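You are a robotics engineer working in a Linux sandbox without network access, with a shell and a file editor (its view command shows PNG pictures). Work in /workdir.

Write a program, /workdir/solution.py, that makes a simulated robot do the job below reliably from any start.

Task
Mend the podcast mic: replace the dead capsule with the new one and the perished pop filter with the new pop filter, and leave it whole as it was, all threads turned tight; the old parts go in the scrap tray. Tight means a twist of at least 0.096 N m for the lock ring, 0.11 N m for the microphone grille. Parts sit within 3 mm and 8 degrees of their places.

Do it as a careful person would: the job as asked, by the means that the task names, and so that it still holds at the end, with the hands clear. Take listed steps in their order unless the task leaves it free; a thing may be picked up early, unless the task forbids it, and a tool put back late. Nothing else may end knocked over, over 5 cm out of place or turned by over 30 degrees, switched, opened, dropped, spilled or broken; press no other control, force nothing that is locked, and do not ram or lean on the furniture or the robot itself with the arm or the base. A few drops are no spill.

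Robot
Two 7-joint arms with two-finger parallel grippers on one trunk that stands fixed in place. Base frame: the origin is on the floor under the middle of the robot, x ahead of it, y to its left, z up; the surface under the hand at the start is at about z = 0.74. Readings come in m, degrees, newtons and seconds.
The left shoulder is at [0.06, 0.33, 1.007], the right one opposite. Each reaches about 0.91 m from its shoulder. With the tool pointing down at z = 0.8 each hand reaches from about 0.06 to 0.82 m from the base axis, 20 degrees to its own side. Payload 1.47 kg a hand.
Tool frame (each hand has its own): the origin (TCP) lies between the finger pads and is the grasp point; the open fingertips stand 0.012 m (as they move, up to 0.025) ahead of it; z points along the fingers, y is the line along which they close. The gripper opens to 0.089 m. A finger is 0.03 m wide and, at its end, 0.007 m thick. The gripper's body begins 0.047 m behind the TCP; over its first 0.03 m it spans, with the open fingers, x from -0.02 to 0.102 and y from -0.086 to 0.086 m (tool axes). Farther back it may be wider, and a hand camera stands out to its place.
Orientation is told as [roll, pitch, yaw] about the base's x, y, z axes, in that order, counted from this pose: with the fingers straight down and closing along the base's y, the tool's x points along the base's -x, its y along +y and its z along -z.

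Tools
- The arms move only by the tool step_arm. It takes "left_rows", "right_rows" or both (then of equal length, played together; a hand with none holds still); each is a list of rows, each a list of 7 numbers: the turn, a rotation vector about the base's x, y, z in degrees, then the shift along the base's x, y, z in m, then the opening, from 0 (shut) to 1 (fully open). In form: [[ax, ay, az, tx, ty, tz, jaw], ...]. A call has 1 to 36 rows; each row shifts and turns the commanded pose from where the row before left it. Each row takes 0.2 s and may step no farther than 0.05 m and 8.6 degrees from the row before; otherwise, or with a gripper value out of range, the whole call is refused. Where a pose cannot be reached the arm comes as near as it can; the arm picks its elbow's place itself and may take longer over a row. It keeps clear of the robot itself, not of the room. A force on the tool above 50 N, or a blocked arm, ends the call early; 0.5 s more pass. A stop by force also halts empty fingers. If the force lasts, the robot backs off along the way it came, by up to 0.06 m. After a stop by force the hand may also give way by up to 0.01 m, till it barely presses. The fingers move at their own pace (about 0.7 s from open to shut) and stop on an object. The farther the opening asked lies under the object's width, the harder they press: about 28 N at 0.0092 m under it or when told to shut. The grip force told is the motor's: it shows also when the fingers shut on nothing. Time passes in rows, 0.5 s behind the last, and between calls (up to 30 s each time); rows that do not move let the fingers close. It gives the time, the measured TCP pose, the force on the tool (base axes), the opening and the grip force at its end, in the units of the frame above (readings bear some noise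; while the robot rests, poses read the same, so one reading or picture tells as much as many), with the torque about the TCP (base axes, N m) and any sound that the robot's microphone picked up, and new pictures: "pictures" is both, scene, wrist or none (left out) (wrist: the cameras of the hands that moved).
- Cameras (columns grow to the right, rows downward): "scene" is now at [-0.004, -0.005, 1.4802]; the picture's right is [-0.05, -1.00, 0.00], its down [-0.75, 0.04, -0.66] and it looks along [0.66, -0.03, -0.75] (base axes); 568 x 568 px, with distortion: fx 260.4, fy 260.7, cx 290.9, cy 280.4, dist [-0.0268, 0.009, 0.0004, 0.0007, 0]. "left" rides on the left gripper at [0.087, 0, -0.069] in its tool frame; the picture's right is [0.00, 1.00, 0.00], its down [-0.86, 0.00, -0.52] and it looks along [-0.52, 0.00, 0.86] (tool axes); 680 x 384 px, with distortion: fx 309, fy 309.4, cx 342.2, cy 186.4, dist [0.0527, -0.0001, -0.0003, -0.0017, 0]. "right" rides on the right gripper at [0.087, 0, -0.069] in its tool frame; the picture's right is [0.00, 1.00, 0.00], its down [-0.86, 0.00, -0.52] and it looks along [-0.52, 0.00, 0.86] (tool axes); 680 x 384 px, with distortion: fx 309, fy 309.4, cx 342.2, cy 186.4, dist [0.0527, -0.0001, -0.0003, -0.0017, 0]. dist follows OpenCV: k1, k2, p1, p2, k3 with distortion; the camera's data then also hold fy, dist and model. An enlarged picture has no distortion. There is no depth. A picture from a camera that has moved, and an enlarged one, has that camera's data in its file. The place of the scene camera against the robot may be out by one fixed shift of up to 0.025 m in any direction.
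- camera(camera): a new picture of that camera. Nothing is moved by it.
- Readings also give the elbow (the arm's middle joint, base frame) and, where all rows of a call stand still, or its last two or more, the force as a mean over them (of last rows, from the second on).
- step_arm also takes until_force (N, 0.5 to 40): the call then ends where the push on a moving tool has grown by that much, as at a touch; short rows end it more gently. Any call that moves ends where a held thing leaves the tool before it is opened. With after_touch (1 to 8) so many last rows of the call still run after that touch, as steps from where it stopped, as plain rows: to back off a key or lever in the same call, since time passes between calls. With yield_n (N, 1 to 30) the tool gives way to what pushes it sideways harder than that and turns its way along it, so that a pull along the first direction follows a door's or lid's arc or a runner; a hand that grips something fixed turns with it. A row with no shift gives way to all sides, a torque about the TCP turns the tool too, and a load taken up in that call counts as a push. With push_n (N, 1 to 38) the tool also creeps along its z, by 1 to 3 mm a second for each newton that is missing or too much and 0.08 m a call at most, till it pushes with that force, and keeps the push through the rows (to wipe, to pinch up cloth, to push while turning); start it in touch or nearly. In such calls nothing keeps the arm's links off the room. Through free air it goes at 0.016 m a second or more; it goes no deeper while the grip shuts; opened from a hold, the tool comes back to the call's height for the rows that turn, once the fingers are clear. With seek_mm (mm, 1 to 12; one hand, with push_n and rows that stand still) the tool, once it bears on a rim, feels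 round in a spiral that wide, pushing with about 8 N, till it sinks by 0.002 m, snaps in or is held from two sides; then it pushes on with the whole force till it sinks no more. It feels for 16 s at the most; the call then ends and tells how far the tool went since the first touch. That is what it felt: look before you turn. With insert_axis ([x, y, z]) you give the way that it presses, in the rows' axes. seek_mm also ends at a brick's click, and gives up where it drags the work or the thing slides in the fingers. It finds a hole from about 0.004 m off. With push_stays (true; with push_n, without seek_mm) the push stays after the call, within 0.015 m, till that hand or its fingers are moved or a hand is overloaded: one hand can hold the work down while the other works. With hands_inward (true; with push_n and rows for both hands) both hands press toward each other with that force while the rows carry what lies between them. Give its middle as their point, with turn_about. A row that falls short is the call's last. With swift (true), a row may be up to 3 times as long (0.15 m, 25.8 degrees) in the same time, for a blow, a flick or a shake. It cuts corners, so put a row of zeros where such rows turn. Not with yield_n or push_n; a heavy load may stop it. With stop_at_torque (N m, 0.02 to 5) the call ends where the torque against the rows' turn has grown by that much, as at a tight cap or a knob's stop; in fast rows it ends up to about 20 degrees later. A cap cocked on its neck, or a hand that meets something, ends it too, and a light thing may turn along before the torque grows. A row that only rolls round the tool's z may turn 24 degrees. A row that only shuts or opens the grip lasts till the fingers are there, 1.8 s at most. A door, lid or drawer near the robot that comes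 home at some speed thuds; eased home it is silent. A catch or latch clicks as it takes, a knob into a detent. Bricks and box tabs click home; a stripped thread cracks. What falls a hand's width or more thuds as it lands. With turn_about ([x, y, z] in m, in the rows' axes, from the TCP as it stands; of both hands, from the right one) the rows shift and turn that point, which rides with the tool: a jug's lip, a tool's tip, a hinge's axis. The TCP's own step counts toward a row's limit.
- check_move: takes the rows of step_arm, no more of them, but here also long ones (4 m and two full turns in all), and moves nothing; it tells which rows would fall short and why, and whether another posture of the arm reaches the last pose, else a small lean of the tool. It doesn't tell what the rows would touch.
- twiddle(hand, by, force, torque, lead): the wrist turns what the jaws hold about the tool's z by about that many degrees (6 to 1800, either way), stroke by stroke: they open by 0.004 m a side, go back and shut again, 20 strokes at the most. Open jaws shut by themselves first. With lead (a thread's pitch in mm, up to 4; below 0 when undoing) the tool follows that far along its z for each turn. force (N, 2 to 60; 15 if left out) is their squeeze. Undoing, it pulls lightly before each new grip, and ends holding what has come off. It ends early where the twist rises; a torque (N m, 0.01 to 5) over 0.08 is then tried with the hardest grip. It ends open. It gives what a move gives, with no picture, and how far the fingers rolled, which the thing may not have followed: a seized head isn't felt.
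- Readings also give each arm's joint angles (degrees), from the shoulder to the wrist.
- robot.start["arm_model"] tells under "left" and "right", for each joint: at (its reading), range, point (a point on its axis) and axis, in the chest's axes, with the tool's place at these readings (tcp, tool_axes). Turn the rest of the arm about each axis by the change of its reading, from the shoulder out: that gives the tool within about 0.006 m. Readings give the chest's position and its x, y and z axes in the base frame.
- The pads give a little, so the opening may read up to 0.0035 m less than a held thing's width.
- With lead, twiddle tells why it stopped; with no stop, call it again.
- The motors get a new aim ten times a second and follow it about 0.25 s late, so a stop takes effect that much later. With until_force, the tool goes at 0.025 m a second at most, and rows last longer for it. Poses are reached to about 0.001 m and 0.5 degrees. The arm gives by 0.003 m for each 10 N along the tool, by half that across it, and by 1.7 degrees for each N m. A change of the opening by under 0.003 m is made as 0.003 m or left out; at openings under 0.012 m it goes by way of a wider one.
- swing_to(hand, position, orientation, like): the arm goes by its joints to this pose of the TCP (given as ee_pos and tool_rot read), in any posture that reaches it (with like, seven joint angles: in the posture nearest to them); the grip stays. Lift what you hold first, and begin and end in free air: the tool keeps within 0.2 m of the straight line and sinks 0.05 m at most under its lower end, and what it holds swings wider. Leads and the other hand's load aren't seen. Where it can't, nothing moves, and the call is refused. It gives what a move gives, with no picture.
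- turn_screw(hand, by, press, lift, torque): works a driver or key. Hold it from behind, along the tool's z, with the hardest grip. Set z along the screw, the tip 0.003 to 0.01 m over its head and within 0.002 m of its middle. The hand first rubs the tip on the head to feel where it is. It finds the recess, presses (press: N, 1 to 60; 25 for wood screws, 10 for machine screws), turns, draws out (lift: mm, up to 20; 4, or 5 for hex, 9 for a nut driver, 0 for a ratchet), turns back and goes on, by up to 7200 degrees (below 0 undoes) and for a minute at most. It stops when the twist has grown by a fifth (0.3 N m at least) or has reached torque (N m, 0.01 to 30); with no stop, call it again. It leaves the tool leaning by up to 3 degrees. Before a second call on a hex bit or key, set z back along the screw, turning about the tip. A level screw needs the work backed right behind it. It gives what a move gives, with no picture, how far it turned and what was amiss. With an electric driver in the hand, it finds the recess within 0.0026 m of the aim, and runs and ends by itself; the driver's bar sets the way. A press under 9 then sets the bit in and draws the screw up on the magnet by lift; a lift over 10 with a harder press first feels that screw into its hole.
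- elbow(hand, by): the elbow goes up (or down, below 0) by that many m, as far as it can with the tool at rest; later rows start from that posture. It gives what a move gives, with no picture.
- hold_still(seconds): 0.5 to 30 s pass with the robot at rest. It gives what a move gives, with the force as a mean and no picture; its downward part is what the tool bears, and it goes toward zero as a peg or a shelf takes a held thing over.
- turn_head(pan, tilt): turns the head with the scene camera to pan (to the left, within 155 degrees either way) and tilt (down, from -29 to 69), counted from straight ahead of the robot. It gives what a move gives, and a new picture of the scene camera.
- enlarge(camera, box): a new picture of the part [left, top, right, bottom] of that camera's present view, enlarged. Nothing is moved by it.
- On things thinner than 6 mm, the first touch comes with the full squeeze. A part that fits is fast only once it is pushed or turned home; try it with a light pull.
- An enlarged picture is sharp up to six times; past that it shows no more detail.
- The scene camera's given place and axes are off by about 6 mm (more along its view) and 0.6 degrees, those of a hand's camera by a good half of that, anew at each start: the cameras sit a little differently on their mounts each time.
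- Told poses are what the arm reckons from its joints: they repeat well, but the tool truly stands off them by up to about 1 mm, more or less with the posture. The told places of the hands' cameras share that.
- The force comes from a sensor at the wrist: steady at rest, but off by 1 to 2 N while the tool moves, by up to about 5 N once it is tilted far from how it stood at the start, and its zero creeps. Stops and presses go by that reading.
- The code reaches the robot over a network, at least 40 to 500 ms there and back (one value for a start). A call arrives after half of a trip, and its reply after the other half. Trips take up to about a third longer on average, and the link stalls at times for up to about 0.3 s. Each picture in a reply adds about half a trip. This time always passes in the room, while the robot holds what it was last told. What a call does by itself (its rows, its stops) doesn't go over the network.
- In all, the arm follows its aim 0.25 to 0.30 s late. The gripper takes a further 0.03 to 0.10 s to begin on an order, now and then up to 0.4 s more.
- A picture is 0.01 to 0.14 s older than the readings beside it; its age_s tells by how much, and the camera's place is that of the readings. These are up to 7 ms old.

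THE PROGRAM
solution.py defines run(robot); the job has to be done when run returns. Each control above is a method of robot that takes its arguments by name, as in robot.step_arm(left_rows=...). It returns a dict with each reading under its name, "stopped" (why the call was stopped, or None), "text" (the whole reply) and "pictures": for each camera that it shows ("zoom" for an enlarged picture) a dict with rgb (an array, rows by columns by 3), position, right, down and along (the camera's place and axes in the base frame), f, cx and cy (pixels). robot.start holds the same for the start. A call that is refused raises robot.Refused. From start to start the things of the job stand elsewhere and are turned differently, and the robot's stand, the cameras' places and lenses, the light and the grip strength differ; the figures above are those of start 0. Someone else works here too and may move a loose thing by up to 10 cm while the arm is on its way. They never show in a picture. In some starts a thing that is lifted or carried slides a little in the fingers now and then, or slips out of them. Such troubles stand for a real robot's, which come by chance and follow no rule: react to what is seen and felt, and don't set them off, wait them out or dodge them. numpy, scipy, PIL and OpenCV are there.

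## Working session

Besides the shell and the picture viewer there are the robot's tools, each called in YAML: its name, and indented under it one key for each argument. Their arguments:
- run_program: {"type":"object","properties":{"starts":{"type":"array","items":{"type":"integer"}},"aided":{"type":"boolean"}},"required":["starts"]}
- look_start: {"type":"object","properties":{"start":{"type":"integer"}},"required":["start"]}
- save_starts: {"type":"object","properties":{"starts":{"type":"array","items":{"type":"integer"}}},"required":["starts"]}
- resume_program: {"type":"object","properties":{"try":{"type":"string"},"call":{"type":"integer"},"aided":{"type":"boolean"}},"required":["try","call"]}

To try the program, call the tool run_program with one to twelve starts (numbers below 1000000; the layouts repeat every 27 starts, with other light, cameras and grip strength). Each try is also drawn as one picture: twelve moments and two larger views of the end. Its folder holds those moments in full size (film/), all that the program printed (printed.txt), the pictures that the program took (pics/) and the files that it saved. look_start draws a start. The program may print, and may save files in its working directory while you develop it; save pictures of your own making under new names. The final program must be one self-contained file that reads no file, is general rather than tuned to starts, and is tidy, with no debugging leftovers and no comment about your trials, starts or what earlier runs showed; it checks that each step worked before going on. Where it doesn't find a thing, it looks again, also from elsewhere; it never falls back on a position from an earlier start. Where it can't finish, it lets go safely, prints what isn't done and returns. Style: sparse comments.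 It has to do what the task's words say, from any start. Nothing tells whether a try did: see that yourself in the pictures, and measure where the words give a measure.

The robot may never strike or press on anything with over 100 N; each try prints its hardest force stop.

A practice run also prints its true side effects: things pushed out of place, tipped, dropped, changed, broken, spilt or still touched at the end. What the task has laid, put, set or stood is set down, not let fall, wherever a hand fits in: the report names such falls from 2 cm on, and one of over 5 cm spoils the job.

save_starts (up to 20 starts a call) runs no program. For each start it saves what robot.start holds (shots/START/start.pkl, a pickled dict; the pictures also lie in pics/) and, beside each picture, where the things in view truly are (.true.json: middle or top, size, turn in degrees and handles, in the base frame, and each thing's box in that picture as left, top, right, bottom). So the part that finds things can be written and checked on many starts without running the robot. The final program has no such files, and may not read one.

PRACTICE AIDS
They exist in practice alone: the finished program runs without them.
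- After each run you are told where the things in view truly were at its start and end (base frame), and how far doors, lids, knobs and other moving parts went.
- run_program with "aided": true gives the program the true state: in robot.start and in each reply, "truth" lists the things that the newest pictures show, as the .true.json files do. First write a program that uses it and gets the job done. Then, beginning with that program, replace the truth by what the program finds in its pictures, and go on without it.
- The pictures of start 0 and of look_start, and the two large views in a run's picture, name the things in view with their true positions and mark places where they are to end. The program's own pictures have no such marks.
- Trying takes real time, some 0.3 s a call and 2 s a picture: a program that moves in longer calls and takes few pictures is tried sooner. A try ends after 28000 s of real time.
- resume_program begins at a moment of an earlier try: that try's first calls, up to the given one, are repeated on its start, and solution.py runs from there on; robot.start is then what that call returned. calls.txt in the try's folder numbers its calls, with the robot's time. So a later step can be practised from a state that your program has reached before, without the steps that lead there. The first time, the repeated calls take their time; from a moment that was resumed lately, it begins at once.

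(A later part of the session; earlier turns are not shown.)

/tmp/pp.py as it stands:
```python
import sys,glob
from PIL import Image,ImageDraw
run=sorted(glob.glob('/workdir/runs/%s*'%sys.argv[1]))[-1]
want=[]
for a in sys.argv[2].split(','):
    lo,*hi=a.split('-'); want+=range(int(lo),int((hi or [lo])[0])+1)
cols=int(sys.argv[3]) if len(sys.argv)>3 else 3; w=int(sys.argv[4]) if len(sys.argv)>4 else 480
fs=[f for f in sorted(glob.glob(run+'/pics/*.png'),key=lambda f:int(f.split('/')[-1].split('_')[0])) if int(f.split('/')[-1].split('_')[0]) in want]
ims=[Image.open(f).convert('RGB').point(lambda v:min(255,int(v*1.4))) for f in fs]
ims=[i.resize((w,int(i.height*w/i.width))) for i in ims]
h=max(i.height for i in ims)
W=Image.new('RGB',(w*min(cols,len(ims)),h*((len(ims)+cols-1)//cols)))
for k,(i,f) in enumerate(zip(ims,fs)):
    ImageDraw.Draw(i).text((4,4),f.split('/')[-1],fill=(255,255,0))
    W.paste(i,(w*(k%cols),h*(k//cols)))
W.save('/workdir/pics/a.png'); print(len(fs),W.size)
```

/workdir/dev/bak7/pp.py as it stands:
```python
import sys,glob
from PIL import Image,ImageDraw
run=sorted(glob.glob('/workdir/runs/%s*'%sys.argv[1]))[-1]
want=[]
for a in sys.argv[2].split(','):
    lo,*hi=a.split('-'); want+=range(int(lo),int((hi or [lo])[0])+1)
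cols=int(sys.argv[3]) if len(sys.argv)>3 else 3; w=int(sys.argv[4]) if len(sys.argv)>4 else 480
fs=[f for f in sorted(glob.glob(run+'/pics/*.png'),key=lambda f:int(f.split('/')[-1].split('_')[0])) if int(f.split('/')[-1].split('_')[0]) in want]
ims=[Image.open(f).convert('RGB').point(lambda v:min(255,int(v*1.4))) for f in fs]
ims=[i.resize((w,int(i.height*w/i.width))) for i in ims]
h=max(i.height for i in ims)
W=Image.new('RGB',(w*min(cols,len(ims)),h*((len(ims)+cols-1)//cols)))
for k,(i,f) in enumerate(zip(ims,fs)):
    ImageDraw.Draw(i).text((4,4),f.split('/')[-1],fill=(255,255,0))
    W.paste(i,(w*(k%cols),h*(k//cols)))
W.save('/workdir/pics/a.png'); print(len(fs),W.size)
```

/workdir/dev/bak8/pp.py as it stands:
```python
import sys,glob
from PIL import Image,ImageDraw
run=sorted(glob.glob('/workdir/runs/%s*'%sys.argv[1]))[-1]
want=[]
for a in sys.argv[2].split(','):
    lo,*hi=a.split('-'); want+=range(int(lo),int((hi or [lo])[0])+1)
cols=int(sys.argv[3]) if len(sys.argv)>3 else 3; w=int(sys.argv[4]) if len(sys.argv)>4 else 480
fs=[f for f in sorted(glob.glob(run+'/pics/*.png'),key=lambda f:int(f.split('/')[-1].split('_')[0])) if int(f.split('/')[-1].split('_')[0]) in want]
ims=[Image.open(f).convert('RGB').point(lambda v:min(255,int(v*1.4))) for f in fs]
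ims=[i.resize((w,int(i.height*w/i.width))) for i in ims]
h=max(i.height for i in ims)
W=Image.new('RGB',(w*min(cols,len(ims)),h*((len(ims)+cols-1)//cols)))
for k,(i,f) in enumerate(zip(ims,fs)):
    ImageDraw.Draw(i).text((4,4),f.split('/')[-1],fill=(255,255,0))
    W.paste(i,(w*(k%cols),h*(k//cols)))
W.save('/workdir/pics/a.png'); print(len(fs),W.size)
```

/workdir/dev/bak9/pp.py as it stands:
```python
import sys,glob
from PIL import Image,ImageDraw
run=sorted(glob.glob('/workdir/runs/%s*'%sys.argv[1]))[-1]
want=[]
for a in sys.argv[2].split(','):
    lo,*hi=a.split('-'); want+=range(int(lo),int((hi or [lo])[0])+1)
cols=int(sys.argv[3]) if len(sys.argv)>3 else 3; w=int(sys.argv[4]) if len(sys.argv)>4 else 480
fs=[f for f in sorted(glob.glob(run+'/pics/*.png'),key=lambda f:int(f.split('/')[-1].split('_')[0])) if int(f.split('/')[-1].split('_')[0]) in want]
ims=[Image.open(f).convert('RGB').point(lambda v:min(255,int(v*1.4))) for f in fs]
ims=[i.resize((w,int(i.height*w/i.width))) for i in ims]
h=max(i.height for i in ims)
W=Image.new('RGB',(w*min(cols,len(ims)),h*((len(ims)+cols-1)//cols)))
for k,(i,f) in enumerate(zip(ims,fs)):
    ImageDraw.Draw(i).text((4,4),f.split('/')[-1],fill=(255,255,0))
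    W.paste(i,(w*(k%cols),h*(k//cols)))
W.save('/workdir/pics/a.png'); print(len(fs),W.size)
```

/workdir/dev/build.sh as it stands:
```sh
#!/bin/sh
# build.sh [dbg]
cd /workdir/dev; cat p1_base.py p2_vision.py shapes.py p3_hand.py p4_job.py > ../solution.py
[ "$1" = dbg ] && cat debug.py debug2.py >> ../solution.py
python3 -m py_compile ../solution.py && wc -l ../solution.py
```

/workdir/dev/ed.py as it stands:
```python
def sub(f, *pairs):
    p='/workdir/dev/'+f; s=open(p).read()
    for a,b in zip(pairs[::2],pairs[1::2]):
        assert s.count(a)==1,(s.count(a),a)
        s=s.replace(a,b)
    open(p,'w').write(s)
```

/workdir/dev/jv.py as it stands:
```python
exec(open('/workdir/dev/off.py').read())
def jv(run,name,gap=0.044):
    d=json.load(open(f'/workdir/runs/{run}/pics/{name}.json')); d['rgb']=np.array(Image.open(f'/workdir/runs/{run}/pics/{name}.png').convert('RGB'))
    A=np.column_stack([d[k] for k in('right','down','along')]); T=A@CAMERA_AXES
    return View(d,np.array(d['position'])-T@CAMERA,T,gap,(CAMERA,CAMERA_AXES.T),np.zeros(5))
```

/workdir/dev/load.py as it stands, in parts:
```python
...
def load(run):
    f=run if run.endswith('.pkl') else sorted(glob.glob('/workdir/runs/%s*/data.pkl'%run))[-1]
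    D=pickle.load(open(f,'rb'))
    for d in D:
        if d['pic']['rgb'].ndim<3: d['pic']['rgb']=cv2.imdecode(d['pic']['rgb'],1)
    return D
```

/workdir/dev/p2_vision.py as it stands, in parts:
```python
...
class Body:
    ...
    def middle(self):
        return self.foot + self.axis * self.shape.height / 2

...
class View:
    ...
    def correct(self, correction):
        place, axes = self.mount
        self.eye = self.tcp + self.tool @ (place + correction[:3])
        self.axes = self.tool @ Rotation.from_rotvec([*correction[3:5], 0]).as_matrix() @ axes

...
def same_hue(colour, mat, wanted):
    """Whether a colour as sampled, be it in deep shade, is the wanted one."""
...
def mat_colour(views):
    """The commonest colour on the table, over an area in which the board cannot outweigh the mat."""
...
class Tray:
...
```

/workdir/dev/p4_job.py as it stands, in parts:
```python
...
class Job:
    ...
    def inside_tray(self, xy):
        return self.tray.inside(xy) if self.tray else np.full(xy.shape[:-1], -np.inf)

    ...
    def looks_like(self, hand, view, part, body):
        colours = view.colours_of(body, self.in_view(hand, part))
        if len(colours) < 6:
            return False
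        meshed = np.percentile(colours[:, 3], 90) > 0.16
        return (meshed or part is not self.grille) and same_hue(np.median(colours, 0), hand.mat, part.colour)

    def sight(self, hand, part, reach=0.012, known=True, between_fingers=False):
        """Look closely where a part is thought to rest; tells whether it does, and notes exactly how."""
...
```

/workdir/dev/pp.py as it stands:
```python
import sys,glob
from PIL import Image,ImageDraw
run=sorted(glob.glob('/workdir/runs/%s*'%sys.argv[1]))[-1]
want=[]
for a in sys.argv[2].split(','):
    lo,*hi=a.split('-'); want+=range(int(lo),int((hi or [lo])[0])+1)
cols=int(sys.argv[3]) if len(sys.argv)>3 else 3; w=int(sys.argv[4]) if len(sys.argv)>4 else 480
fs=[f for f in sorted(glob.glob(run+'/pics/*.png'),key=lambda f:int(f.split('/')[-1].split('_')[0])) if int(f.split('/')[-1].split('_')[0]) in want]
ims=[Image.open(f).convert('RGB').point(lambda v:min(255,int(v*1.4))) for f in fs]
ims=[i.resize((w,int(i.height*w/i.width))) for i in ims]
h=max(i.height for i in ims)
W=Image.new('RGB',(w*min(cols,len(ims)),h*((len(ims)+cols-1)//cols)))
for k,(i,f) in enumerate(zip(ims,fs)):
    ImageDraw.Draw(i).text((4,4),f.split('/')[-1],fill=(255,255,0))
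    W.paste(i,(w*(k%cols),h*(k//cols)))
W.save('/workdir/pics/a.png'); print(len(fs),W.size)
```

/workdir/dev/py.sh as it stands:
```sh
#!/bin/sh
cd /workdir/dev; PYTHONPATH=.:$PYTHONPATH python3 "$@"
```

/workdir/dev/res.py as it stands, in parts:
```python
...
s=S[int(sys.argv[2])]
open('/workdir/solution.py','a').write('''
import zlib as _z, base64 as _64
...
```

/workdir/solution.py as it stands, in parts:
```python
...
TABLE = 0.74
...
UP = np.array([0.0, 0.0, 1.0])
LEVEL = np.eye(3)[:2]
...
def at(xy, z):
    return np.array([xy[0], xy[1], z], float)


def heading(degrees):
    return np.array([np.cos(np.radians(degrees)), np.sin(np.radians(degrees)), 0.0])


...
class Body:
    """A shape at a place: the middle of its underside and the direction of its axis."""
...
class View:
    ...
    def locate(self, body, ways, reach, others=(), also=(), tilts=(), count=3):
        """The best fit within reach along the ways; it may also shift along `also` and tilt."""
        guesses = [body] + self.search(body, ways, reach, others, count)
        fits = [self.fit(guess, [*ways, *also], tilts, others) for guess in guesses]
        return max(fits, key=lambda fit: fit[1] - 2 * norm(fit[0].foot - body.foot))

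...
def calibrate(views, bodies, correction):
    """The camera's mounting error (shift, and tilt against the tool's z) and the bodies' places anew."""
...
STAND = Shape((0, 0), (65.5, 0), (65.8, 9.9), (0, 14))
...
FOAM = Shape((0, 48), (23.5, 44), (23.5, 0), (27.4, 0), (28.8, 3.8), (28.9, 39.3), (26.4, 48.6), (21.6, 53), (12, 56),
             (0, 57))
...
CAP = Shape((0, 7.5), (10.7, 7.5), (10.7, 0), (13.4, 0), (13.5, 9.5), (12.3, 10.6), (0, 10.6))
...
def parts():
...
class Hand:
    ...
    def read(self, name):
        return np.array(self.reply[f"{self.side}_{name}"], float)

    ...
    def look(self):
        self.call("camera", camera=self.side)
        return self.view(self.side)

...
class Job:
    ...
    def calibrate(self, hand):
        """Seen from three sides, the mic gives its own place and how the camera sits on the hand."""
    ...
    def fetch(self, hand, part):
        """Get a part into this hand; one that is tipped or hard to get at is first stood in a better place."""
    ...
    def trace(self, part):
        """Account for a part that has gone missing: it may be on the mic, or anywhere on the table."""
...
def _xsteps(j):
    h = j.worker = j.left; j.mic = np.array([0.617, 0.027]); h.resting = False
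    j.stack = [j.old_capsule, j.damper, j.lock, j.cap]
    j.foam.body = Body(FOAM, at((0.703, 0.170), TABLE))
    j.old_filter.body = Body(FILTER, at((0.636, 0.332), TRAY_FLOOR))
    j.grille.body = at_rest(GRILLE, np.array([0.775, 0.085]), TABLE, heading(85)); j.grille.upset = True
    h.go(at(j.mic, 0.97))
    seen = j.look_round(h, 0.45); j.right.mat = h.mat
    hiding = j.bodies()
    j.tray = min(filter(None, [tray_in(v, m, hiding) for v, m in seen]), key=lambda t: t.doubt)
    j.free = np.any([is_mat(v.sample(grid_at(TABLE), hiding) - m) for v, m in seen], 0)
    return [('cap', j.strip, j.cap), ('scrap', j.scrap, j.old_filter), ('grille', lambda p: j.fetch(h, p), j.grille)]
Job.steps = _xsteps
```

```bash
cd /workdir/dev; python3 - <<'E'
s=open('/workdir/solution.py').read()
old="    return [('cap', j.strip, j.cap), ('scrap', j.scrap, j.old_filter), ('grille', lambda p: j.fetch(h, p), j.grille)]\n"
assert old in s
s=s.replace(old,"""    j.stack.remove(j.cap); j.setbacks = 0
    try:
        j.trace(j.cap)
        print('cap', j.cap.body and (j.cap.body.middle, j.cap.body.tilt), 'filter', j.old_filter.body and j.old_filter.body.middle)
        j.fetch(h, j.cap)
        print('holds', h.load and h.load.name); h.look(); h.load = None
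    except Trouble as t:
        print('T', t)
    j.finish = lambda: None
    return []
""")
open('/workdir/solution.py','w').write(s)
E
python3 -m py_compile ../solution.py
```

```text
(no output)
```

resume_program:
  try: "088_start1300"
  call: 246
  aided: true

```text
start 1300: the program ran to its end; ended at 624 s after 21 calls; force stops 0; side effects: none; picture: runs/090_start1300/film.png
truly, at the start (base frame, m): podcast mic middle [0.617, 0.027, 0.795], turned -50.0 degrees; new capsule middle [0.57, -0.252, 0.765], turned -18.0 degrees; new pop filter middle [0.658, -0.184, 0.755], turned 150.0 degrees; foam windshield middle [0.617, 0.027, 0.875], turned -50.0 degrees; microphone grille middle [0.617, 0.027, 0.86], turned -50.0 degrees; scrap top [0.613, 0.298, 0.744], turned -123.0 degrees; spares board middle [0.597, -0.279, 0.745], turned -91.0 degrees; scrap tray middle [0.613, 0.298, 0.752], turned -123.0 degrees
truly, at the end (base frame, m): podcast mic middle [0.617, 0.027, 0.795], turned -50.0 degrees; new capsule middle [0.57, -0.252, 0.765], turned -18.0 degrees; new pop filter middle [0.658, -0.184, 0.755], turned 150.0 degrees; foam windshield middle [0.703, 0.17, 0.768], turned -18.0 degrees; lock ring middle [0.617, 0.027, 0.855], turned -49.0 degrees; microphone grille middle [0.775, 0.085, 0.763], turned -14.0 degrees; dead capsule middle [0.617, 0.027, 0.855], turned -46.0 degrees; perished pop filter middle [0.636, 0.332, 0.753], turned 54.0 degrees; scrap top [0.622, 0.314, 0.744], turned -116.0 degrees; scrap tray middle [0.622, 0.314, 0.752], turned -116.0 degrees; purple synth plug middle [0.978, 0.315, 0.749], turned -90.0 degrees; pink synth plug middle [0.978, 0.352, 0.749], turned -90.0 degrees;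 pink synth plug middle [0.978, 0.389, 0.749], turned -90.0 degrees; blue synth plug middle [0.978, 0.426, 0.749], turned -90.0 degrees; spares board middle [0.597, -0.279, 0.745], turned -91.0 degrees; blue synth plug middle [0.978, 0.463, 0.749], turned -90.0 degrees
T the fingers are not round the perished pop filter
The mic is mended.
t 623 calls 22 cpu 8
```

```bash
cd /workdir/dev; tail -22 ../runs/090_start1300/log.txt | cut -c1-330;  ls ../runs/090_start1300/pics | grep png | awk -F_ '$1>286' | tr '\n' ' '; ./py.sh pp.py 090_start1300 298-330 3 480
```

```text
4 595.0 step_arm L n2 turn[-0.0,0.0,-0.0] shift[0.0,0.0,30.3] jaw0.0890 -> p[0.6177,0.0268,1.0004] r[-0.3,-0.2,-13.4] F[-0.3,0.3,0.4] M[-0.03,-0.03,0.0] gap0.0884 g0.1 j[30,34,-2,64,2,81,-166] @move<go<look_round<_xsteps
5 597.4 step_arm L n8 turn[0.1,0.0,13.5] shift[-167.5,112.9,29.9] jaw0.0890 -> p[0.4498,0.1406,1.03] r[-0.3,0.1,0.0] F[-0.3,0.3,-0.2] M[-0.02,-0.05,0.0] gap0.0884 g0.1 j[29,-9,-3,116,0,73,-154] @move<go<look_round<_xsteps
6 597.4 camera L pic2 @look<look_round<_xsteps
7 600.0 step_arm L n9 turn[0.1,-0.0,0.0] shift[0.1,239.9,0.0] jaw0.0890 -> p[0.4502,0.3801,1.0298] r[-0.1,0.0,0.0] F[-0.4,0.2,-0.1] M[-0.02,-0.06,-0.01] gap0.0884 g0.1 j[37,-22,-38,123,-13,75,-175] @move<go<look_round<_xsteps
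8 600.0 camera L pic3 @look<look_round<_xsteps
9 603.7 step_arm L n8 turn[0.0,0.0,25.2] shift[185.9,-48.0,-119.3] jaw0.0520 -> p[0.6362,0.3326,0.9115] r[0.1,-0.2,25.1] F[-0.4,0.3,-0.3] M[-0.02,-0.07,-0.01] gap0.0516 g0.1 j[31,28,-38,96,18,63,-167] @move<go<fly<travel<pick<fetch
10 605.9 step_arm L n4 turn[-0.0,0.0,-0.0] shift[0.0,-0.1,-73.8] jaw0.0520 -> p[0.6359,0.3314,0.8376] r[0.1,-0.2,25.1] F[-0.5,0.3,-0.1] M[-0.02,-0.07,0.0] gap0.0516 g0.1 j[30,33,-35,100,23,54,-170] @move<go<fly<travel<pick<fetch
11 607.4 step_arm L n3 turn[-0.0,0.0,-0.0] shift[0.0,0.1,-14.1] jaw0.0520 until_force=6 -> p[0.6362,0.3314,0.8229] r[0.1,-0.2,25.0] F[-0.3,0.3,-0.3] M[-0.02,-0.06,-0.01] gap0.0516 g0.1 j[29,35,-34,101,24,52,-170] @move<go<fly<travel<pick<fetch
12 607.4 enlarge L box=[215,116,468,259] pic4 @zoom<sight<g<pick<fetch<uncover_cap
# SIGHT perished pop filter False upright 0 [0.636, 0.332, 0.753] err[0.0, 0.0, 0.0] tilt0 q0.51 d[2.7, 1.5, 0.0] t0.0 | REC upright q0.51 e1.8
13 607.4 camera L pic5 @look<spot<find<pick<fetch<uncover_cap
14 607.4 enlarge L box=[222,130,480,276] pic6 @zoom<sight<g<spot<find<pick
# SIGHT perished pop filter False upright 0 [0.645, 0.342, 0.749] err[9.0, 10.0, -4.0] tilt0 q0.41 d[-4.5, -7.5, 0.0] t0.0 | REC lying q0.41 e2.6
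15 614.3 step_arm L n8 turn[-0.0,0.0,-10.0] shift[0.0,0.0,177.0] jaw0.0520 -> p[0.6361,0.3318,1.0] r[0.2,0.1,15.3] F[-0.5,0.5,-0.1] M[-0.04,-0.07,-0.01] gap0.0516 g0.0 j[30,24,-38,85,15,76,-174] @move<go<fly<travel<find<pick
16 614.3 camera L pic7 @look<spot<find<pick<fetch<uncover_cap
17 614.3 enlarge L box=[271,60,410,139] pic8 @zoom<sight<g<spot<find<pick
# SIGHT perished pop filter True upright 0 [0.636, 0.3318, 0.755] err[0.0, -0.2, 2.0] tilt0 q0.59 d[-0.7, 0.1, 0.0] t0.0 | REC upright q0.59 e2.6 | col[0.47, -0.31, -0.53, 0.03] n40 True
18 619.1 step_arm L n6 turn[-0.0,-0.0,10.0] shift[0.0,-0.1,-163.0] jaw0.0520 -> p[0.6363,0.3326,0.837] r[0.2,0.1,25.4] F[-0.1,0.4,-0.2] M[-0.02,-0.02,-0.01] gap0.0516 g0.1 j[30,34,-36,100,24,54,-170] @move<go<fly<travel<pick<fetch
19 620.6 step_arm L n3 turn[-0.0,-0.0,-0.0] shift[0.0,-0.1,-12.0] jaw0.0520 until_force=6 -> p[0.6357,0.3319,0.8248] r[0.1,0.1,25.4] F[-0.4,0.3,0.0] M[-0.01,-0.06,-0.01] gap0.0516 g0.0 j[30,35,-35,100,24,53,-170] @move<go<fly<travel<pick<fetch
20 623.4 step_arm L n11 turn[-0.0,-0.0,-0.0] shift[0.0,0.0,-50.0] jaw0.0520 until_force=5 -> p[0.6364,0.3318,0.7754] r[0.2,0.1,25.3] F[-0.5,0.3,-0.2] M[0.0,-0.08,0.0] gap0.0516 g0.0 j[23,38,-26,101,22,46,-169] @move<lower<pick<fetch<uncover_cap<trace
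21 623.4 enlarge L box=[206,177,475,329] pic9 @zoom<sight<g<pick<fetch<uncover_cap
# SIGHT perished pop filter False upright 0 [0.636, 0.3318, 0.755] err[0.0, -0.2, 2.0] tilt0 q0.45 d[3.4, 1.9, 0.0] t0.0
291_left.png 292_right.png 296_left.png 298_left.png 302_zoom.png 303_left.png 304_zoom.png 306_left.png 307_zoom.png 312_zoom.png 7 (1440, 813)
```

View /workdir/pics/a.png

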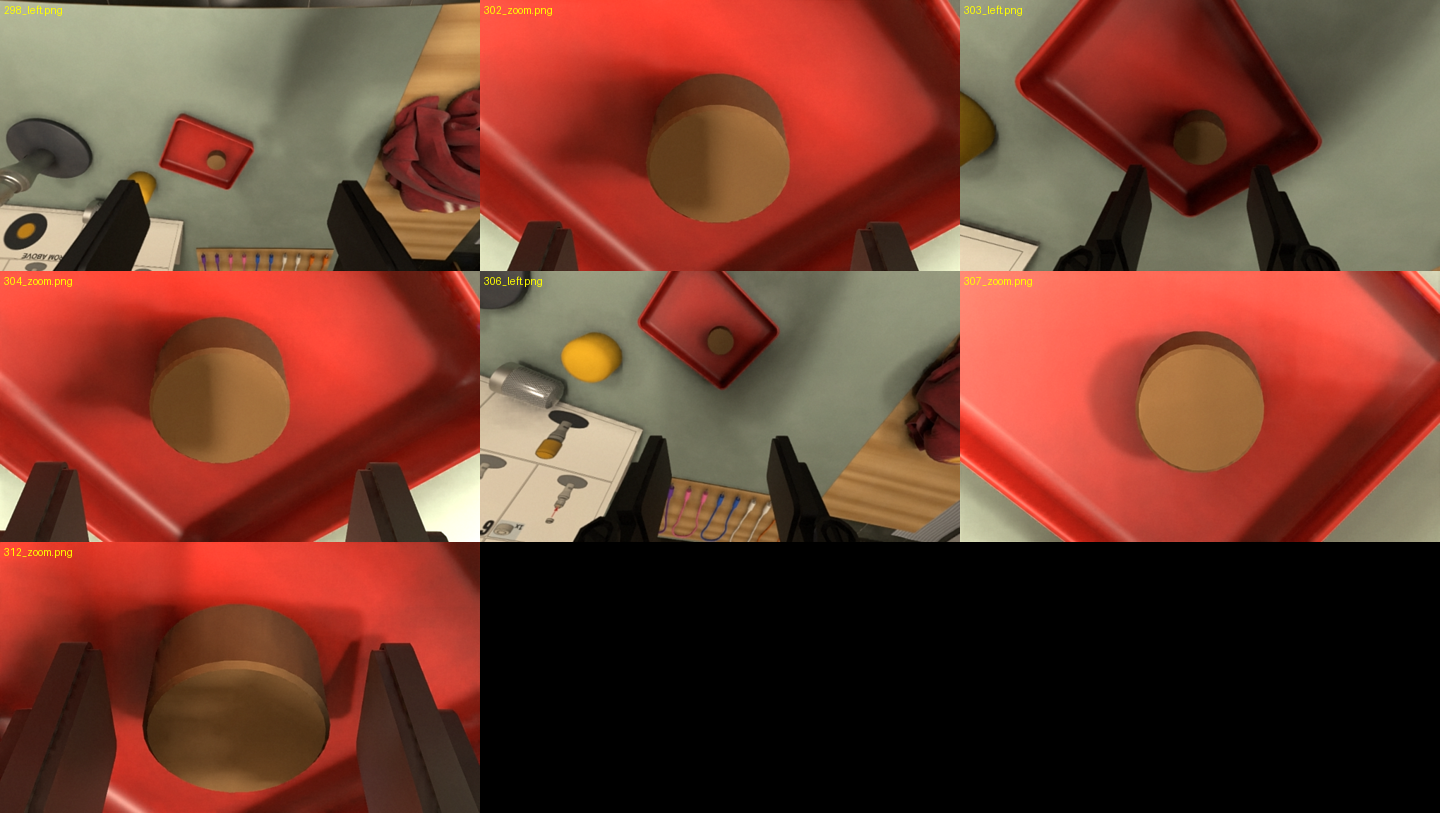

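```bash
cd /workdir/dev; cp ../solution.py /tmp/harness.py; ./build.sh >/dev/null; cat > /tmp/c.py <<'E'
exec(open('/workdir/dev/jv.py').read())
views=[jv('088_start1300',n,0.089) for n in ('030_zoom','032_zoom','034_zoom')]
mic=np.array([.617,.027]); seat=.846
feet=[v.locate(Body(FOAM,at(mic,seat)),np.eye(3),0.02,count=2)[0].foot for v in views]
ways=np.vstack([np.hstack([LEVEL.T,-v.tool]) for v in views])
rough=np.linalg.lstsq(ways,np.concatenate(feet-UP*seat),rcond=None)[0]
c,(s,f)=calibrate(views,[Body(STAND,at(rough,TABLE)),Body(FOAM,at(rough,seat))],np.r_[rough[2:],0,0])
print(list(map(float,c)),s.foot)
s=open('/tmp/harness.py').read()
s=s.replace("    j.stack.remove(j.cap); j.setbacks = 0\n","    j.stack.remove(j.cap); j.setbacks = 0; h.correction = np.array(%r)\n"%list(map(float,c)))
open('/tmp/harness2.py','w').write(s)
E
./py.sh /tmp/c.py && cp /tmp/harness2.py ../solution.py && python3 -m py_compile ../solution.py
```

```text
[-0.003257588139907169, 0.0011496245237569216, 0.010400550282640876, 0.000628960970480965, -0.003089651603246797] [0.62 0.03 0.74]
```

resume_program:
  try: "088_start1300"
  call: 246
  aided: true

```text
start 1300: the program ran to its end; ended at 702 s after 58 calls; force stops 0; side effects: none; picture: runs/091_start1300/film.png
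truly, at the start (base frame, m): podcast mic middle [0.617, 0.027, 0.795], turned -50.0 degrees; new capsule middle [0.57, -0.252, 0.765], turned -18.0 degrees; new pop filter middle [0.658, -0.184, 0.755], turned 150.0 degrees; foam windshield middle [0.617, 0.027, 0.875], turned -50.0 degrees; microphone grille middle [0.617, 0.027, 0.86], turned -50.0 degrees; scrap top [0.613, 0.298, 0.744], turned -123.0 degrees; spares board middle [0.597, -0.279, 0.745], turned -91.0 degrees; scrap tray middle [0.613, 0.298, 0.752], turned -123.0 degrees
truly, at the end (base frame, m): podcast mic middle [0.617, 0.027, 0.795], turned -50.0 degrees; new capsule middle [0.57, -0.252, 0.765], turned -18.0 degrees; new pop filter middle [0.658, -0.184, 0.755], turned 150.0 degrees; foam windshield middle [0.703, 0.17, 0.768], turned -18.0 degrees; lock ring middle [0.617, 0.027, 0.855], turned -49.0 degrees; microphone grille middle [0.775, 0.085, 0.763], turned -14.0 degrees; dead capsule middle [0.617, 0.027, 0.855], turned -46.0 degrees; perished pop filter middle [0.539, 0.144, 0.749], turned 14.0 degrees; spares board middle [0.597, -0.279, 0.745], turned -91.0 degrees; microphone leaflet middle [0.887, 0.017, 0.873], turned -100.0 degrees
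T the resonator cap is not in view
The mic is mended.
t 692 calls 59 cpu 59
```

```bash
cd /workdir/dev; grep '^#' ../runs/091_start1300/log.txt | cut -c1-250; ./py.sh pp.py 091_start1300 298-345 5 380
```

```text
# SIGHT perished pop filter True upright 0 [0.6369, 0.3327, 0.753] err[0.9, 0.7, 0.0] tilt0 q0.98 d[0.9, 0.7, 0.0] t0.0
# SIGHT perished pop filter True upright 0 [0.6369, 0.3328, 0.753] err[0.9, 0.8, 0.0] tilt0 q0.96 d[-0.0, 0.2, 0.0] t0.0
# INSPECT perished pop filter True held [0.2, -0.0, 29.2] err[1.1, 0.6, 1.0] tilt0 q0.93 d[-0.0, -0.0, 4.4] t0.2 | col[0.53, -0.33, -0.88, 0.01] n33 True
# INSPECT perished pop filter True held [0.2, -0.0, 29.2] err[0.2, 0.1, 0.8] tilt0 q0.89 d[-0.0, -0.0, 4.3] t0.3 | col[0.33, -0.31, -0.55, 0.01] n32 True
# SIGHT perished pop filter True upright 0 [0.5405, 0.1444, 0.749] err[1.5, 0.4, 0.0] tilt0 q0.98 d[0.3, 0.2, 0.0] t0.0
# SIGHT resonator cap False upright 0 [0.639, 0.333, 0.7453] err[2.0, 0.0, -3.7] tilt0 q0.84 d[-0.1, 1.3, 0.0] t0.0 | REC upright q0.84 e6.9 | col[0.46, 0.01, 0.11, 0.06] n42 False
# SIGHT resonator cap False upright 0 [0.804, -0.006, 0.7453] err[167.0, -339.0, -3.7] tilt0 q0.42 d[3.3, 15.1, 0.0] t0.0 | REC lying q0.34 e1.3
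# SIGHT resonator cap False upright 0 [0.816, 0.126, 0.7453] err[179.0, -207.0, -3.7] tilt0 q0.24 d[-7.3, -15.8, 0.0] t0.0 | REC lying q0.27 e1.2
# SIGHT resonator cap False upright 0 [0.78, -0.081, 0.7453] err[143.0, -414.0, -3.7] tilt0 q0.21 d[-4.8, -1.6, 0.0] t0.0 | REC upright q0.22 e0.7
# SIGHT resonator cap False upright 0 [0.768, -0.159, 0.7453] err[131.0, -492.0, -3.7] tilt0 q0.31 d[7.3, 10.7, 0.0] t0.0 | REC lying q0.51 e2.1
# SIGHT resonator cap False upright 0 [0.582, -0.258, 0.7453] err[-55.0, -591.0, -3.7] tilt0 q0.65 d[-5.9, 1.0, 0.0] t0.0 | REC lying q0.51 e2.3
# SIGHT resonator cap False upright 0 [0.798, -0.003, 0.7453] err[161.0, -336.0, -3.7] tilt0 q0.17 d[7.9, 6.0, 0.0] t0.0 | REC lying q0.28 e0.7
# SIGHT resonator cap False upright 0 [0.36, 0.333, 0.7453] err[-277.0, 0.0, -3.7] tilt0 q0.30 d[3.5, 9.9, 0.0] t0.0 | REC lying q0.47 e1.7
# SIGHT resonator cap False upright 0 [0.36, 0.195, 0.7453] err[-277.0, -138.0, -3.7] tilt0 q0.24 d[3.8, 11.0, 0.0] t0.0 | REC lying q0.28 e0.3
# SIGHT resonator cap False upright 0 [0.777, -0.114, 0.7453] err[140.0, -447.0, -3.7] tilt0 q0.30 d[3.5, 5.1, 0.0] t0.0 | REC lying q0.34 e3.0
# SIGHT resonator cap False upright 0 [0.642, 0.336, 0.7453] err[5.0, 3.0, -3.7] tilt0 q0.82 d[-1.1, -2.1, 0.0] t0.0 | REC upright q0.82 e7.8 | col[0.37, 0.01, 0.16, 0.06] n41 False
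# SIGHT resonator cap False upright 0 [0.786, -0.12, 0.7453] err[149.0, -453.0, -3.7] tilt0 q0.31 d[-0.1, 6.4, 0.0] t0.0 | REC lying q0.48 e2.3
# SIGHT resonator cap False upright 0 [0.801, 0.0, 0.7453] err[164.0, -333.0, -3.7] tilt0 q0.27 d[8.8, 10.4, 0.0] t0.0 | REC upright q0.27 e1.3
# SIGHT resonator cap False upright 0 [0.789, -0.054, 0.7453] err[152.0, -387.0, -3.7] tilt0 q0.28 d[9.7, 8.2, 0.0] t0.0 | REC upright q0.28 e0.7
# SIGHT resonator cap False upright 0 [0.807, 0.015, 0.7453] truth? unseen q0.30 d[2.7, 7.2, 0.0] t0.0 | REC upright q0.30 e0.6
# SIGHT resonator cap False upright 0 [0.786, -0.054, 0.7453] truth? unseen q0.25 d[15.6, -7.8, 0.0] t0.0 | REC lying q0.32 e0.5
# SIGHT resonator cap False upright 0 [0.783, -0.099, 0.7453] truth? unseen q0.21 d[3.1, -5.8, 0.0] t0.0 | REC lying q0.22 e1.1
# SIGHT resonator cap False upright 0 [0.771, -0.165, 0.7453] truth? unseen q0.30 d[5.4, 8.1, 0.0] t0.0 | REC lying q0.38 e2.7
25 (1900, 1075)
```

View /workdir/pics/a.png

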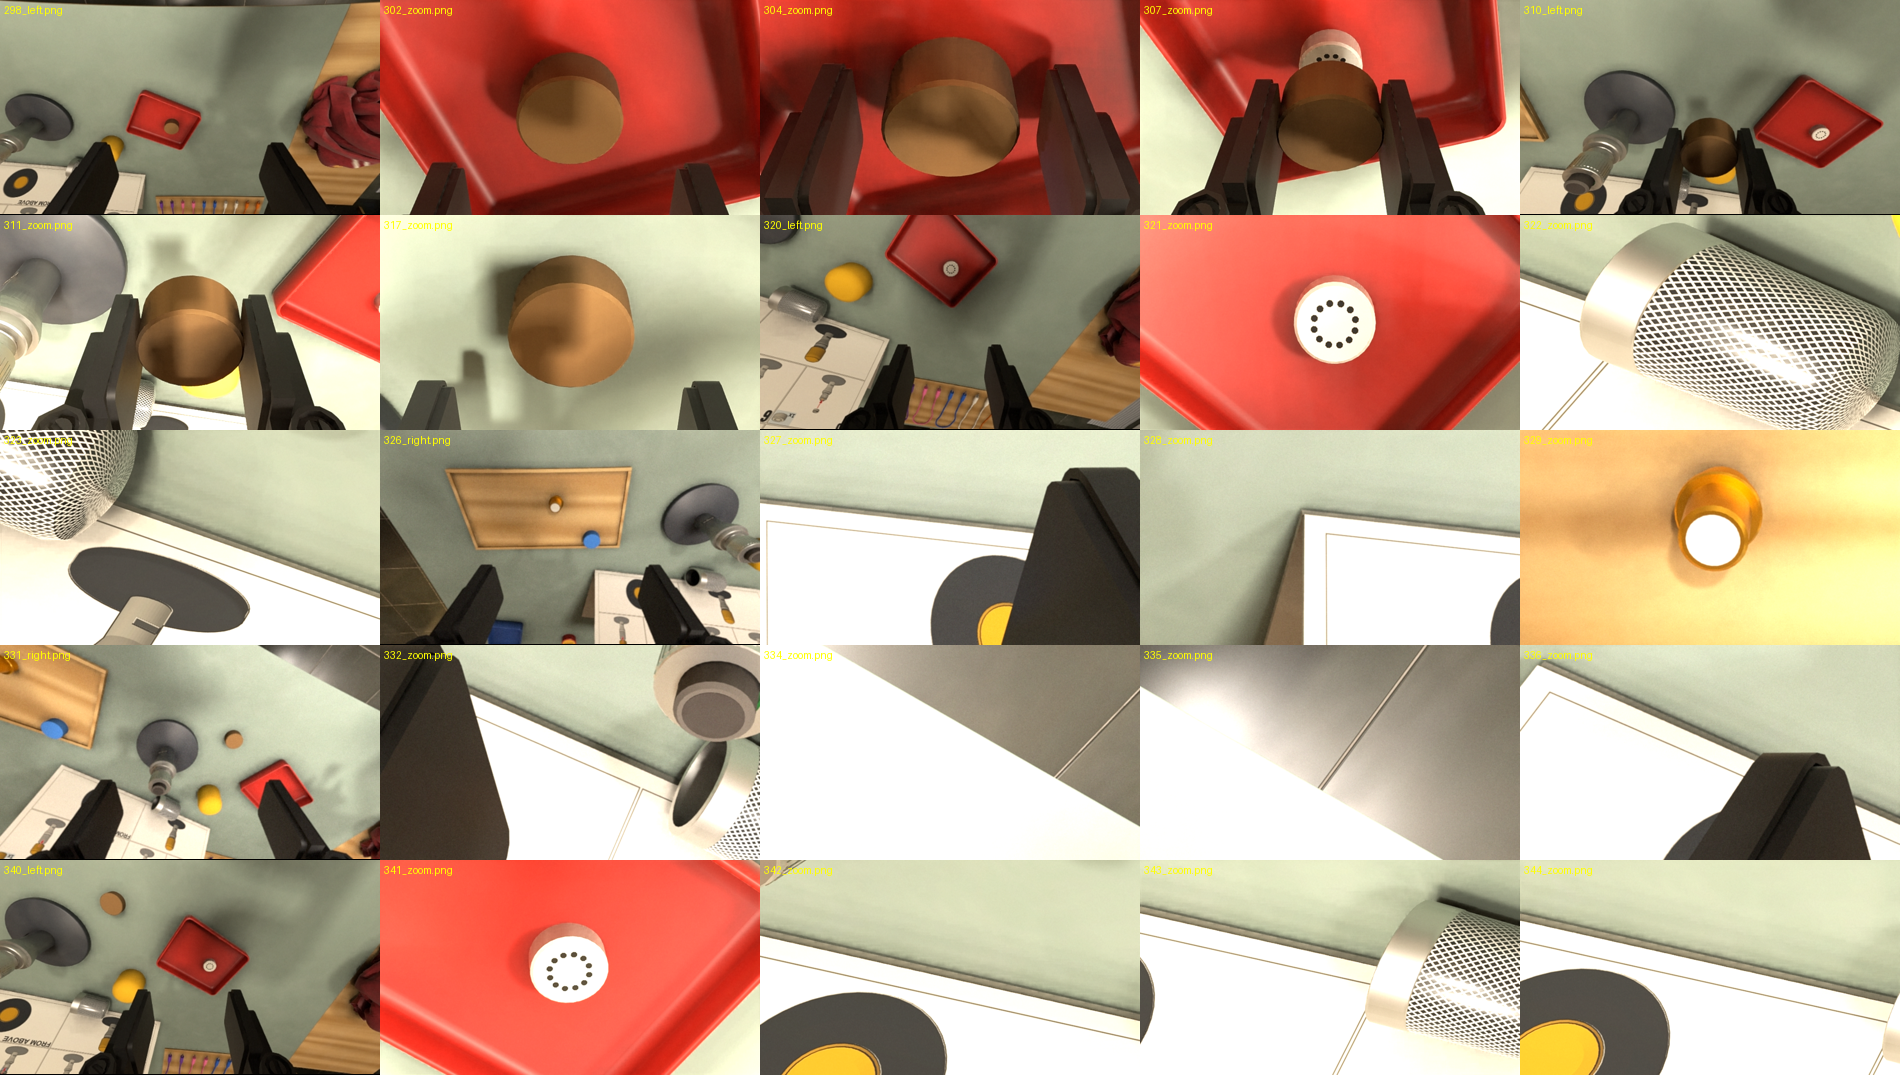

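```bash
cd /workdir/dev; cat > /tmp/e.py <<'E'
from ed import sub
sub('p4_job.py', '''        return (meshed or part is not self.grille) and same_hue(np.median(colours, 0), hand.mat, part.colour)
''', '''        glow = [0.3 * (self.inside_tray(body.middle[:2]) > 0), 0, 0, 0]  # the tray casts red on what is in it
        hues = np.median(colours, 0) - np.outer([0, 1], glow)
        return (meshed or part is not self.grille) and any(same_hue(hue, hand.mat, part.colour) for hue in hues)
''')
E
./py.sh /tmp/e.py && ./build.sh && awk 'length>120' ../solution.py; grep -n -A8 "^def same_hue" p2_vision.py; grep -n -A14 "^def on_its_level" p2_vision.py; cat > /tmp/c.py <<'E'
exec(open('/workdir/dev/jv.py').read())
import types
c=np.array([-0.003257588139907169, 0.0011496245237569216, 0.010400550282640876, 0.000628960970480965, -0.003089651603246797])
mat=mat_colour([jv('091_start1300',n,0.089) for n in ('296_left','298_left')]) if os.path.exists('/workdir/runs/091_start1300/pics/296_left.json') else mat_colour([jv('091_start1300','298_left',0.089)])
j=Job.__new__(Job); j.parts=parts()
(j.foam,j.grille,j.old_filter,j.cap,j.lock,j.damper,j.old_capsule,j.new_capsule,j.new_filter)=j.parts
j.stack=[j.old_capsule,j.damper,j.lock]; j.mic=np.array([.617,.027]); j.setbacks=2
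for tray in (None,Tray(np.array([.622,.314]),heading(-116)[:2],0.0)):
  j.tray=tray
  for n in ('321_zoom','341_zoom'):
    v=jv('091_start1300',n,0.048); v.correct(c)
    h=types.SimpleNamespace(mat=mat,load=None,zoom=lambda *a:v)
    j.cap.body=Body(CAP,at((.639,.333),TABLE))
    print(n,tray is not None,j.sight(h,j.cap,0.015,known=False),j.cap.body.middle.round(4).tolist())
E
./py.sh /tmp/c.py
```

```text
1619 ../solution.py
363:def same_hue(colour, mat, wanted):
364-    """Whether a colour as sampled, be it in deep shade, is the wanted one."""
365-    shade = (1 - BLACK / np.exp(mat[2])) / max(0.35, 1 - BLACK / np.exp(colour[2]))
366-    hue, wanted = shade * colour[:2] - mat[:2], np.array(wanted[:2])
367-    along = hue @ wanted / (wanted @ wanted)
368-    near = min(norm(hue - wanted), norm(colour[:2] - mat[:2] - wanted)) < 0.22
369-    return near or 0.25 < along < 2.5 and along * norm(wanted) > 0.82 * norm(hue)
370-
371-
415:def on_its_level(view, mat, body, quality, others):
416-    """A fit anew: on the mat or on the board, by the colour round the body and by which of them fits better."""
417-    if body.on_stand:
418-        return body, quality
419-    radius = 0.005 + np.linalg.norm((body.skin() - body.middle)[:, :2], axis=1).max()
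420-    ring = np.array([at(body.middle, body.bottom) + radius * heading(a) for a in range(0, 360, 15)])
421-    warmth = (view.sample(ring, [body]) - mat)[:, :2] @ [1, -1]
422-    wood = np.sum(warmth > 0.3) / max(1, np.isfinite(warmth).sum())
423-    ray, fits = body.middle - view.eye, []
424-    for level, share in ((TABLE, 1 - wood), (BOARD, wood)):
425-        if abs(level - body.bottom) < 0.003:
426-            fits.append((quality + 0.15 * share, body, quality))
427-        elif share > 0.1:
428-            fit = view.fit(body.shifted(ray * (level - body.bottom) / ray[2]), LEVEL, body.swivel, others)
429-            fits.append((fit[1] + 0.15 * share, *fit))
Traceback (most recent call last):
  File "/tmp/c.py", line 5, in <module>
    j=Job.__new__(Job); j.parts=parts()
      ^^^
NameError: name 'Job' is not defined
```

```bash
cd /workdir/dev; sed -i "s|^import types|import types; exec(open('p3_hand.py').read()); exec(open('p4_job.py').read())|" /tmp/c.py; ./py.sh /tmp/c.py
```

```text
321_zoom False False [0.639, 0.333, 0.7453]
341_zoom False False [0.639, 0.333, 0.7453]
321_zoom True True [0.6374, 0.3328, 0.7513]
341_zoom True True [0.637, 0.3323, 0.7513]
```

```bash
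cd /workdir; dev/build.sh; cp solution.py dev/final_g.py; grep -c "truth\|SPY\|pickle\|open(" solution.py; python3 -m pyflakes solution.py 2>/dev/null
```

```text
1619 ../solution.py
0
```

run_program:
  starts: [1745,1861,1976,2088]

```text
start 1745: the program ran to its end; ended at 782 s after 462 calls; force stops 0; side effects: none; picture: runs/092_start1745/film.png
truly, at the start (base frame, m): podcast mic middle [0.675, -0.074, 0.795], turned -47.0 degrees; new capsule middle [0.589, -0.396, 0.765], turned 101.0 degrees; new pop filter middle [0.592, -0.305, 0.755], turned 11.0 degrees; foam windshield middle [0.675, -0.074, 0.875], turned -47.0 degrees; microphone grille middle [0.675, -0.074, 0.86], turned -47.0 degrees; scrap top [0.718, 0.164, 0.744], turned -105.0 degrees
truly, at the end (base frame, m): podcast mic middle [0.676, -0.074, 0.795], turned -18.0 degrees; foam windshield middle [0.676, -0.074, 0.875], turned -44.0 degrees; microphone grille middle [0.676, -0.074, 0.86], turned 16.0 degrees; dead capsule middle [0.724, 0.192, 0.763], turned 5.0 degrees; perished pop filter middle [0.715, 0.138, 0.753], turned 53.0 degrees; scrap top [0.718, 0.164, 0.744], turned -105.0 degrees; spares board middle [0.646, -0.376, 0.745], turned -87.0 degrees; red tour t-shirt middle [0.65, 0.601, 0.781], its own corners (two of the hem, then the upper outer ends) [[0.514, 0.645, 0.742], [0.65, 0.619, 0.741], [0.564, 0.524, 0.743], [0.58, 0.679, 0.741]], the middle of its top edge [0.789, 0.592, 0.749], 13% lying open
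Trouble: the grille slipped out of the fingers
Trouble: the fingers are not round the resonator cap
The mic is mended.

start 1861: the program ran to its end; ended at 845 s after 448 calls; force stops 0; side effects: none; picture: runs/092_start1861/film.png
truly, at the start (base frame, m): podcast mic middle [0.634, 0.008, 0.795], turned -47.0 degrees; new capsule middle [0.677, -0.174, 0.765], turned 5.0 degrees; new pop filter middle [0.618, -0.23, 0.755], turned -67.0 degrees; foam windshield middle [0.634, 0.008, 0.875], turned -47.0 degrees; microphone grille middle [0.634, 0.008, 0.86], turned -47.0 degrees; scrap top [0.562, 0.261, 0.744], turned -69.0 degrees; scrap tray middle [0.562, 0.261, 0.752], turned -69.0 degrees
truly, at the end (base frame, m): podcast mic middle [0.635, 0.008, 0.795], turned -47.0 degrees; damping ring middle [0.635, 0.009, 0.857], turned -52.0 degrees; foam windshield middle [0.635, 0.008, 0.875], turned -44.0 degrees; microphone grille middle [0.635, 0.008, 0.86], turned 149.0 degrees; dead capsule middle [0.573, 0.24, 0.763], turned 63.0 degrees; perished pop filter middle [0.554, 0.284, 0.753], turned 46.0 degrees; scrap top [0.562, 0.261, 0.744], turned -69.0 degrees; scrap tray middle [0.562, 0.261, 0.752], turned -69.0 degrees; spares board middle [0.609, -0.287, 0.745], turned -100.0 degrees
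The mic is mended.

start 1976: the program ran to its end; ended at 676 s after 407 calls; force stops 0; side effects: none; picture: runs/092_start1976/film.png
truly, at the start (base frame, m): podcast mic middle [0.494, 0.044, 0.795], turned -131.0 degrees; new capsule middle [0.498, -0.337, 0.765], turned -141.0 degrees; new pop filter middle [0.562, -0.25, 0.755], turned 170.0 degrees; foam windshield middle [0.494, 0.044, 0.875], turned -131.0 degrees; microphone grille middle [0.494, 0.044, 0.86], turned -131.0 degrees; scrap top [0.521, 0.276, 0.744], turned -52.0 degrees; spares board middle [0.545, -0.311, 0.745], turned -101.0 degrees; scrap tray middle [0.521, 0.276, 0.752], turned -52.0 degrees; microphone leaflet middle [0.836, -0.091, 0.873], turned -86.0 degrees
truly, at the end (base frame, m): podcast mic middle [0.494, 0.044, 0.795], turned -131.0 degrees; foam windshield middle [0.494, 0.044, 0.875], turned -150.0 degrees; microphone grille middle [0.494, 0.044, 0.86], turned 9.0 degrees; dead capsule middle [0.537, 0.258, 0.763], turned -128.0 degrees; perished pop filter middle [0.507, 0.296, 0.753], turned -38.0 degrees; scrap top [0.521, 0.276, 0.744], turned -52.0 degrees; scrap tray middle [0.521, 0.276, 0.752], turned -52.0 degrees; spares board middle [0.545, -0.311, 0.745], turned -101.0 degrees; red tour t-shirt middle [0.55, 0.701, 0.781], its own corners (two of the hem, then the upper outer ends) [[0.414, 0.745, 0.742], [0.55, 0.719, 0.741], [0.464, 0.624, 0.743], [0.48, 0.779, 0.741]], the middle of its top edge [0.689, 0.692, 0.749], 13% lying open
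The mic is mended.

start 2088: the program ran to its end; ended at 707 s after 416 calls; force stops 0; side effects: none; picture: runs/092_start2088/film.png
truly, at the start (base frame, m): podcast mic middle [0.574, -0.108, 0.795], turned -65.0 degrees; new capsule middle [0.698, -0.253, 0.765], turned -45.0 degrees; new pop filter middle [0.656, -0.349, 0.755], turned -149.0 degrees; foam windshield middle [0.574, -0.108, 0.875], turned -65.0 degrees; microphone grille middle [0.574, -0.108, 0.86], turned -65.0 degrees; scrap top [0.655, 0.189, 0.744], turned -74.0 degrees; spares board middle [0.648, -0.383, 0.745], turned -83.0 degrees
truly, at the end (base frame, m): podcast mic middle [0.574, -0.108, 0.795], turned -65.0 degrees; foam windshield middle [0.574, -0.107, 0.875], turned -67.0 degrees; microphone grille middle [0.574, -0.108, 0.86], turned 65.0 degrees; dead capsule middle [0.648, 0.212, 0.763], turned -45.0 degrees; perished pop filter middle [0.664, 0.168, 0.753], turned 34.0 degrees; scrap top [0.656, 0.189, 0.744], turned -74.0 degrees; spares board middle [0.648, -0.383, 0.745], turned -83.0 degrees; red tour t-shirt middle [0.65, 0.601, 0.781], its own corners (two of the hem, then the upper outer ends) [[0.514, 0.645, 0.742], [0.65, 0.619, 0.741], [0.564, 0.524, 0.743], [0.58, 0.679, 0.741]], the middle of its top edge [0.789, 0.592, 0.749], 13% lying open; scrap tray middle [0.656, 0.189, 0.752], turned -74.0 degrees
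Trouble: the fingers are not round the damping ring
The mic is mended.
```

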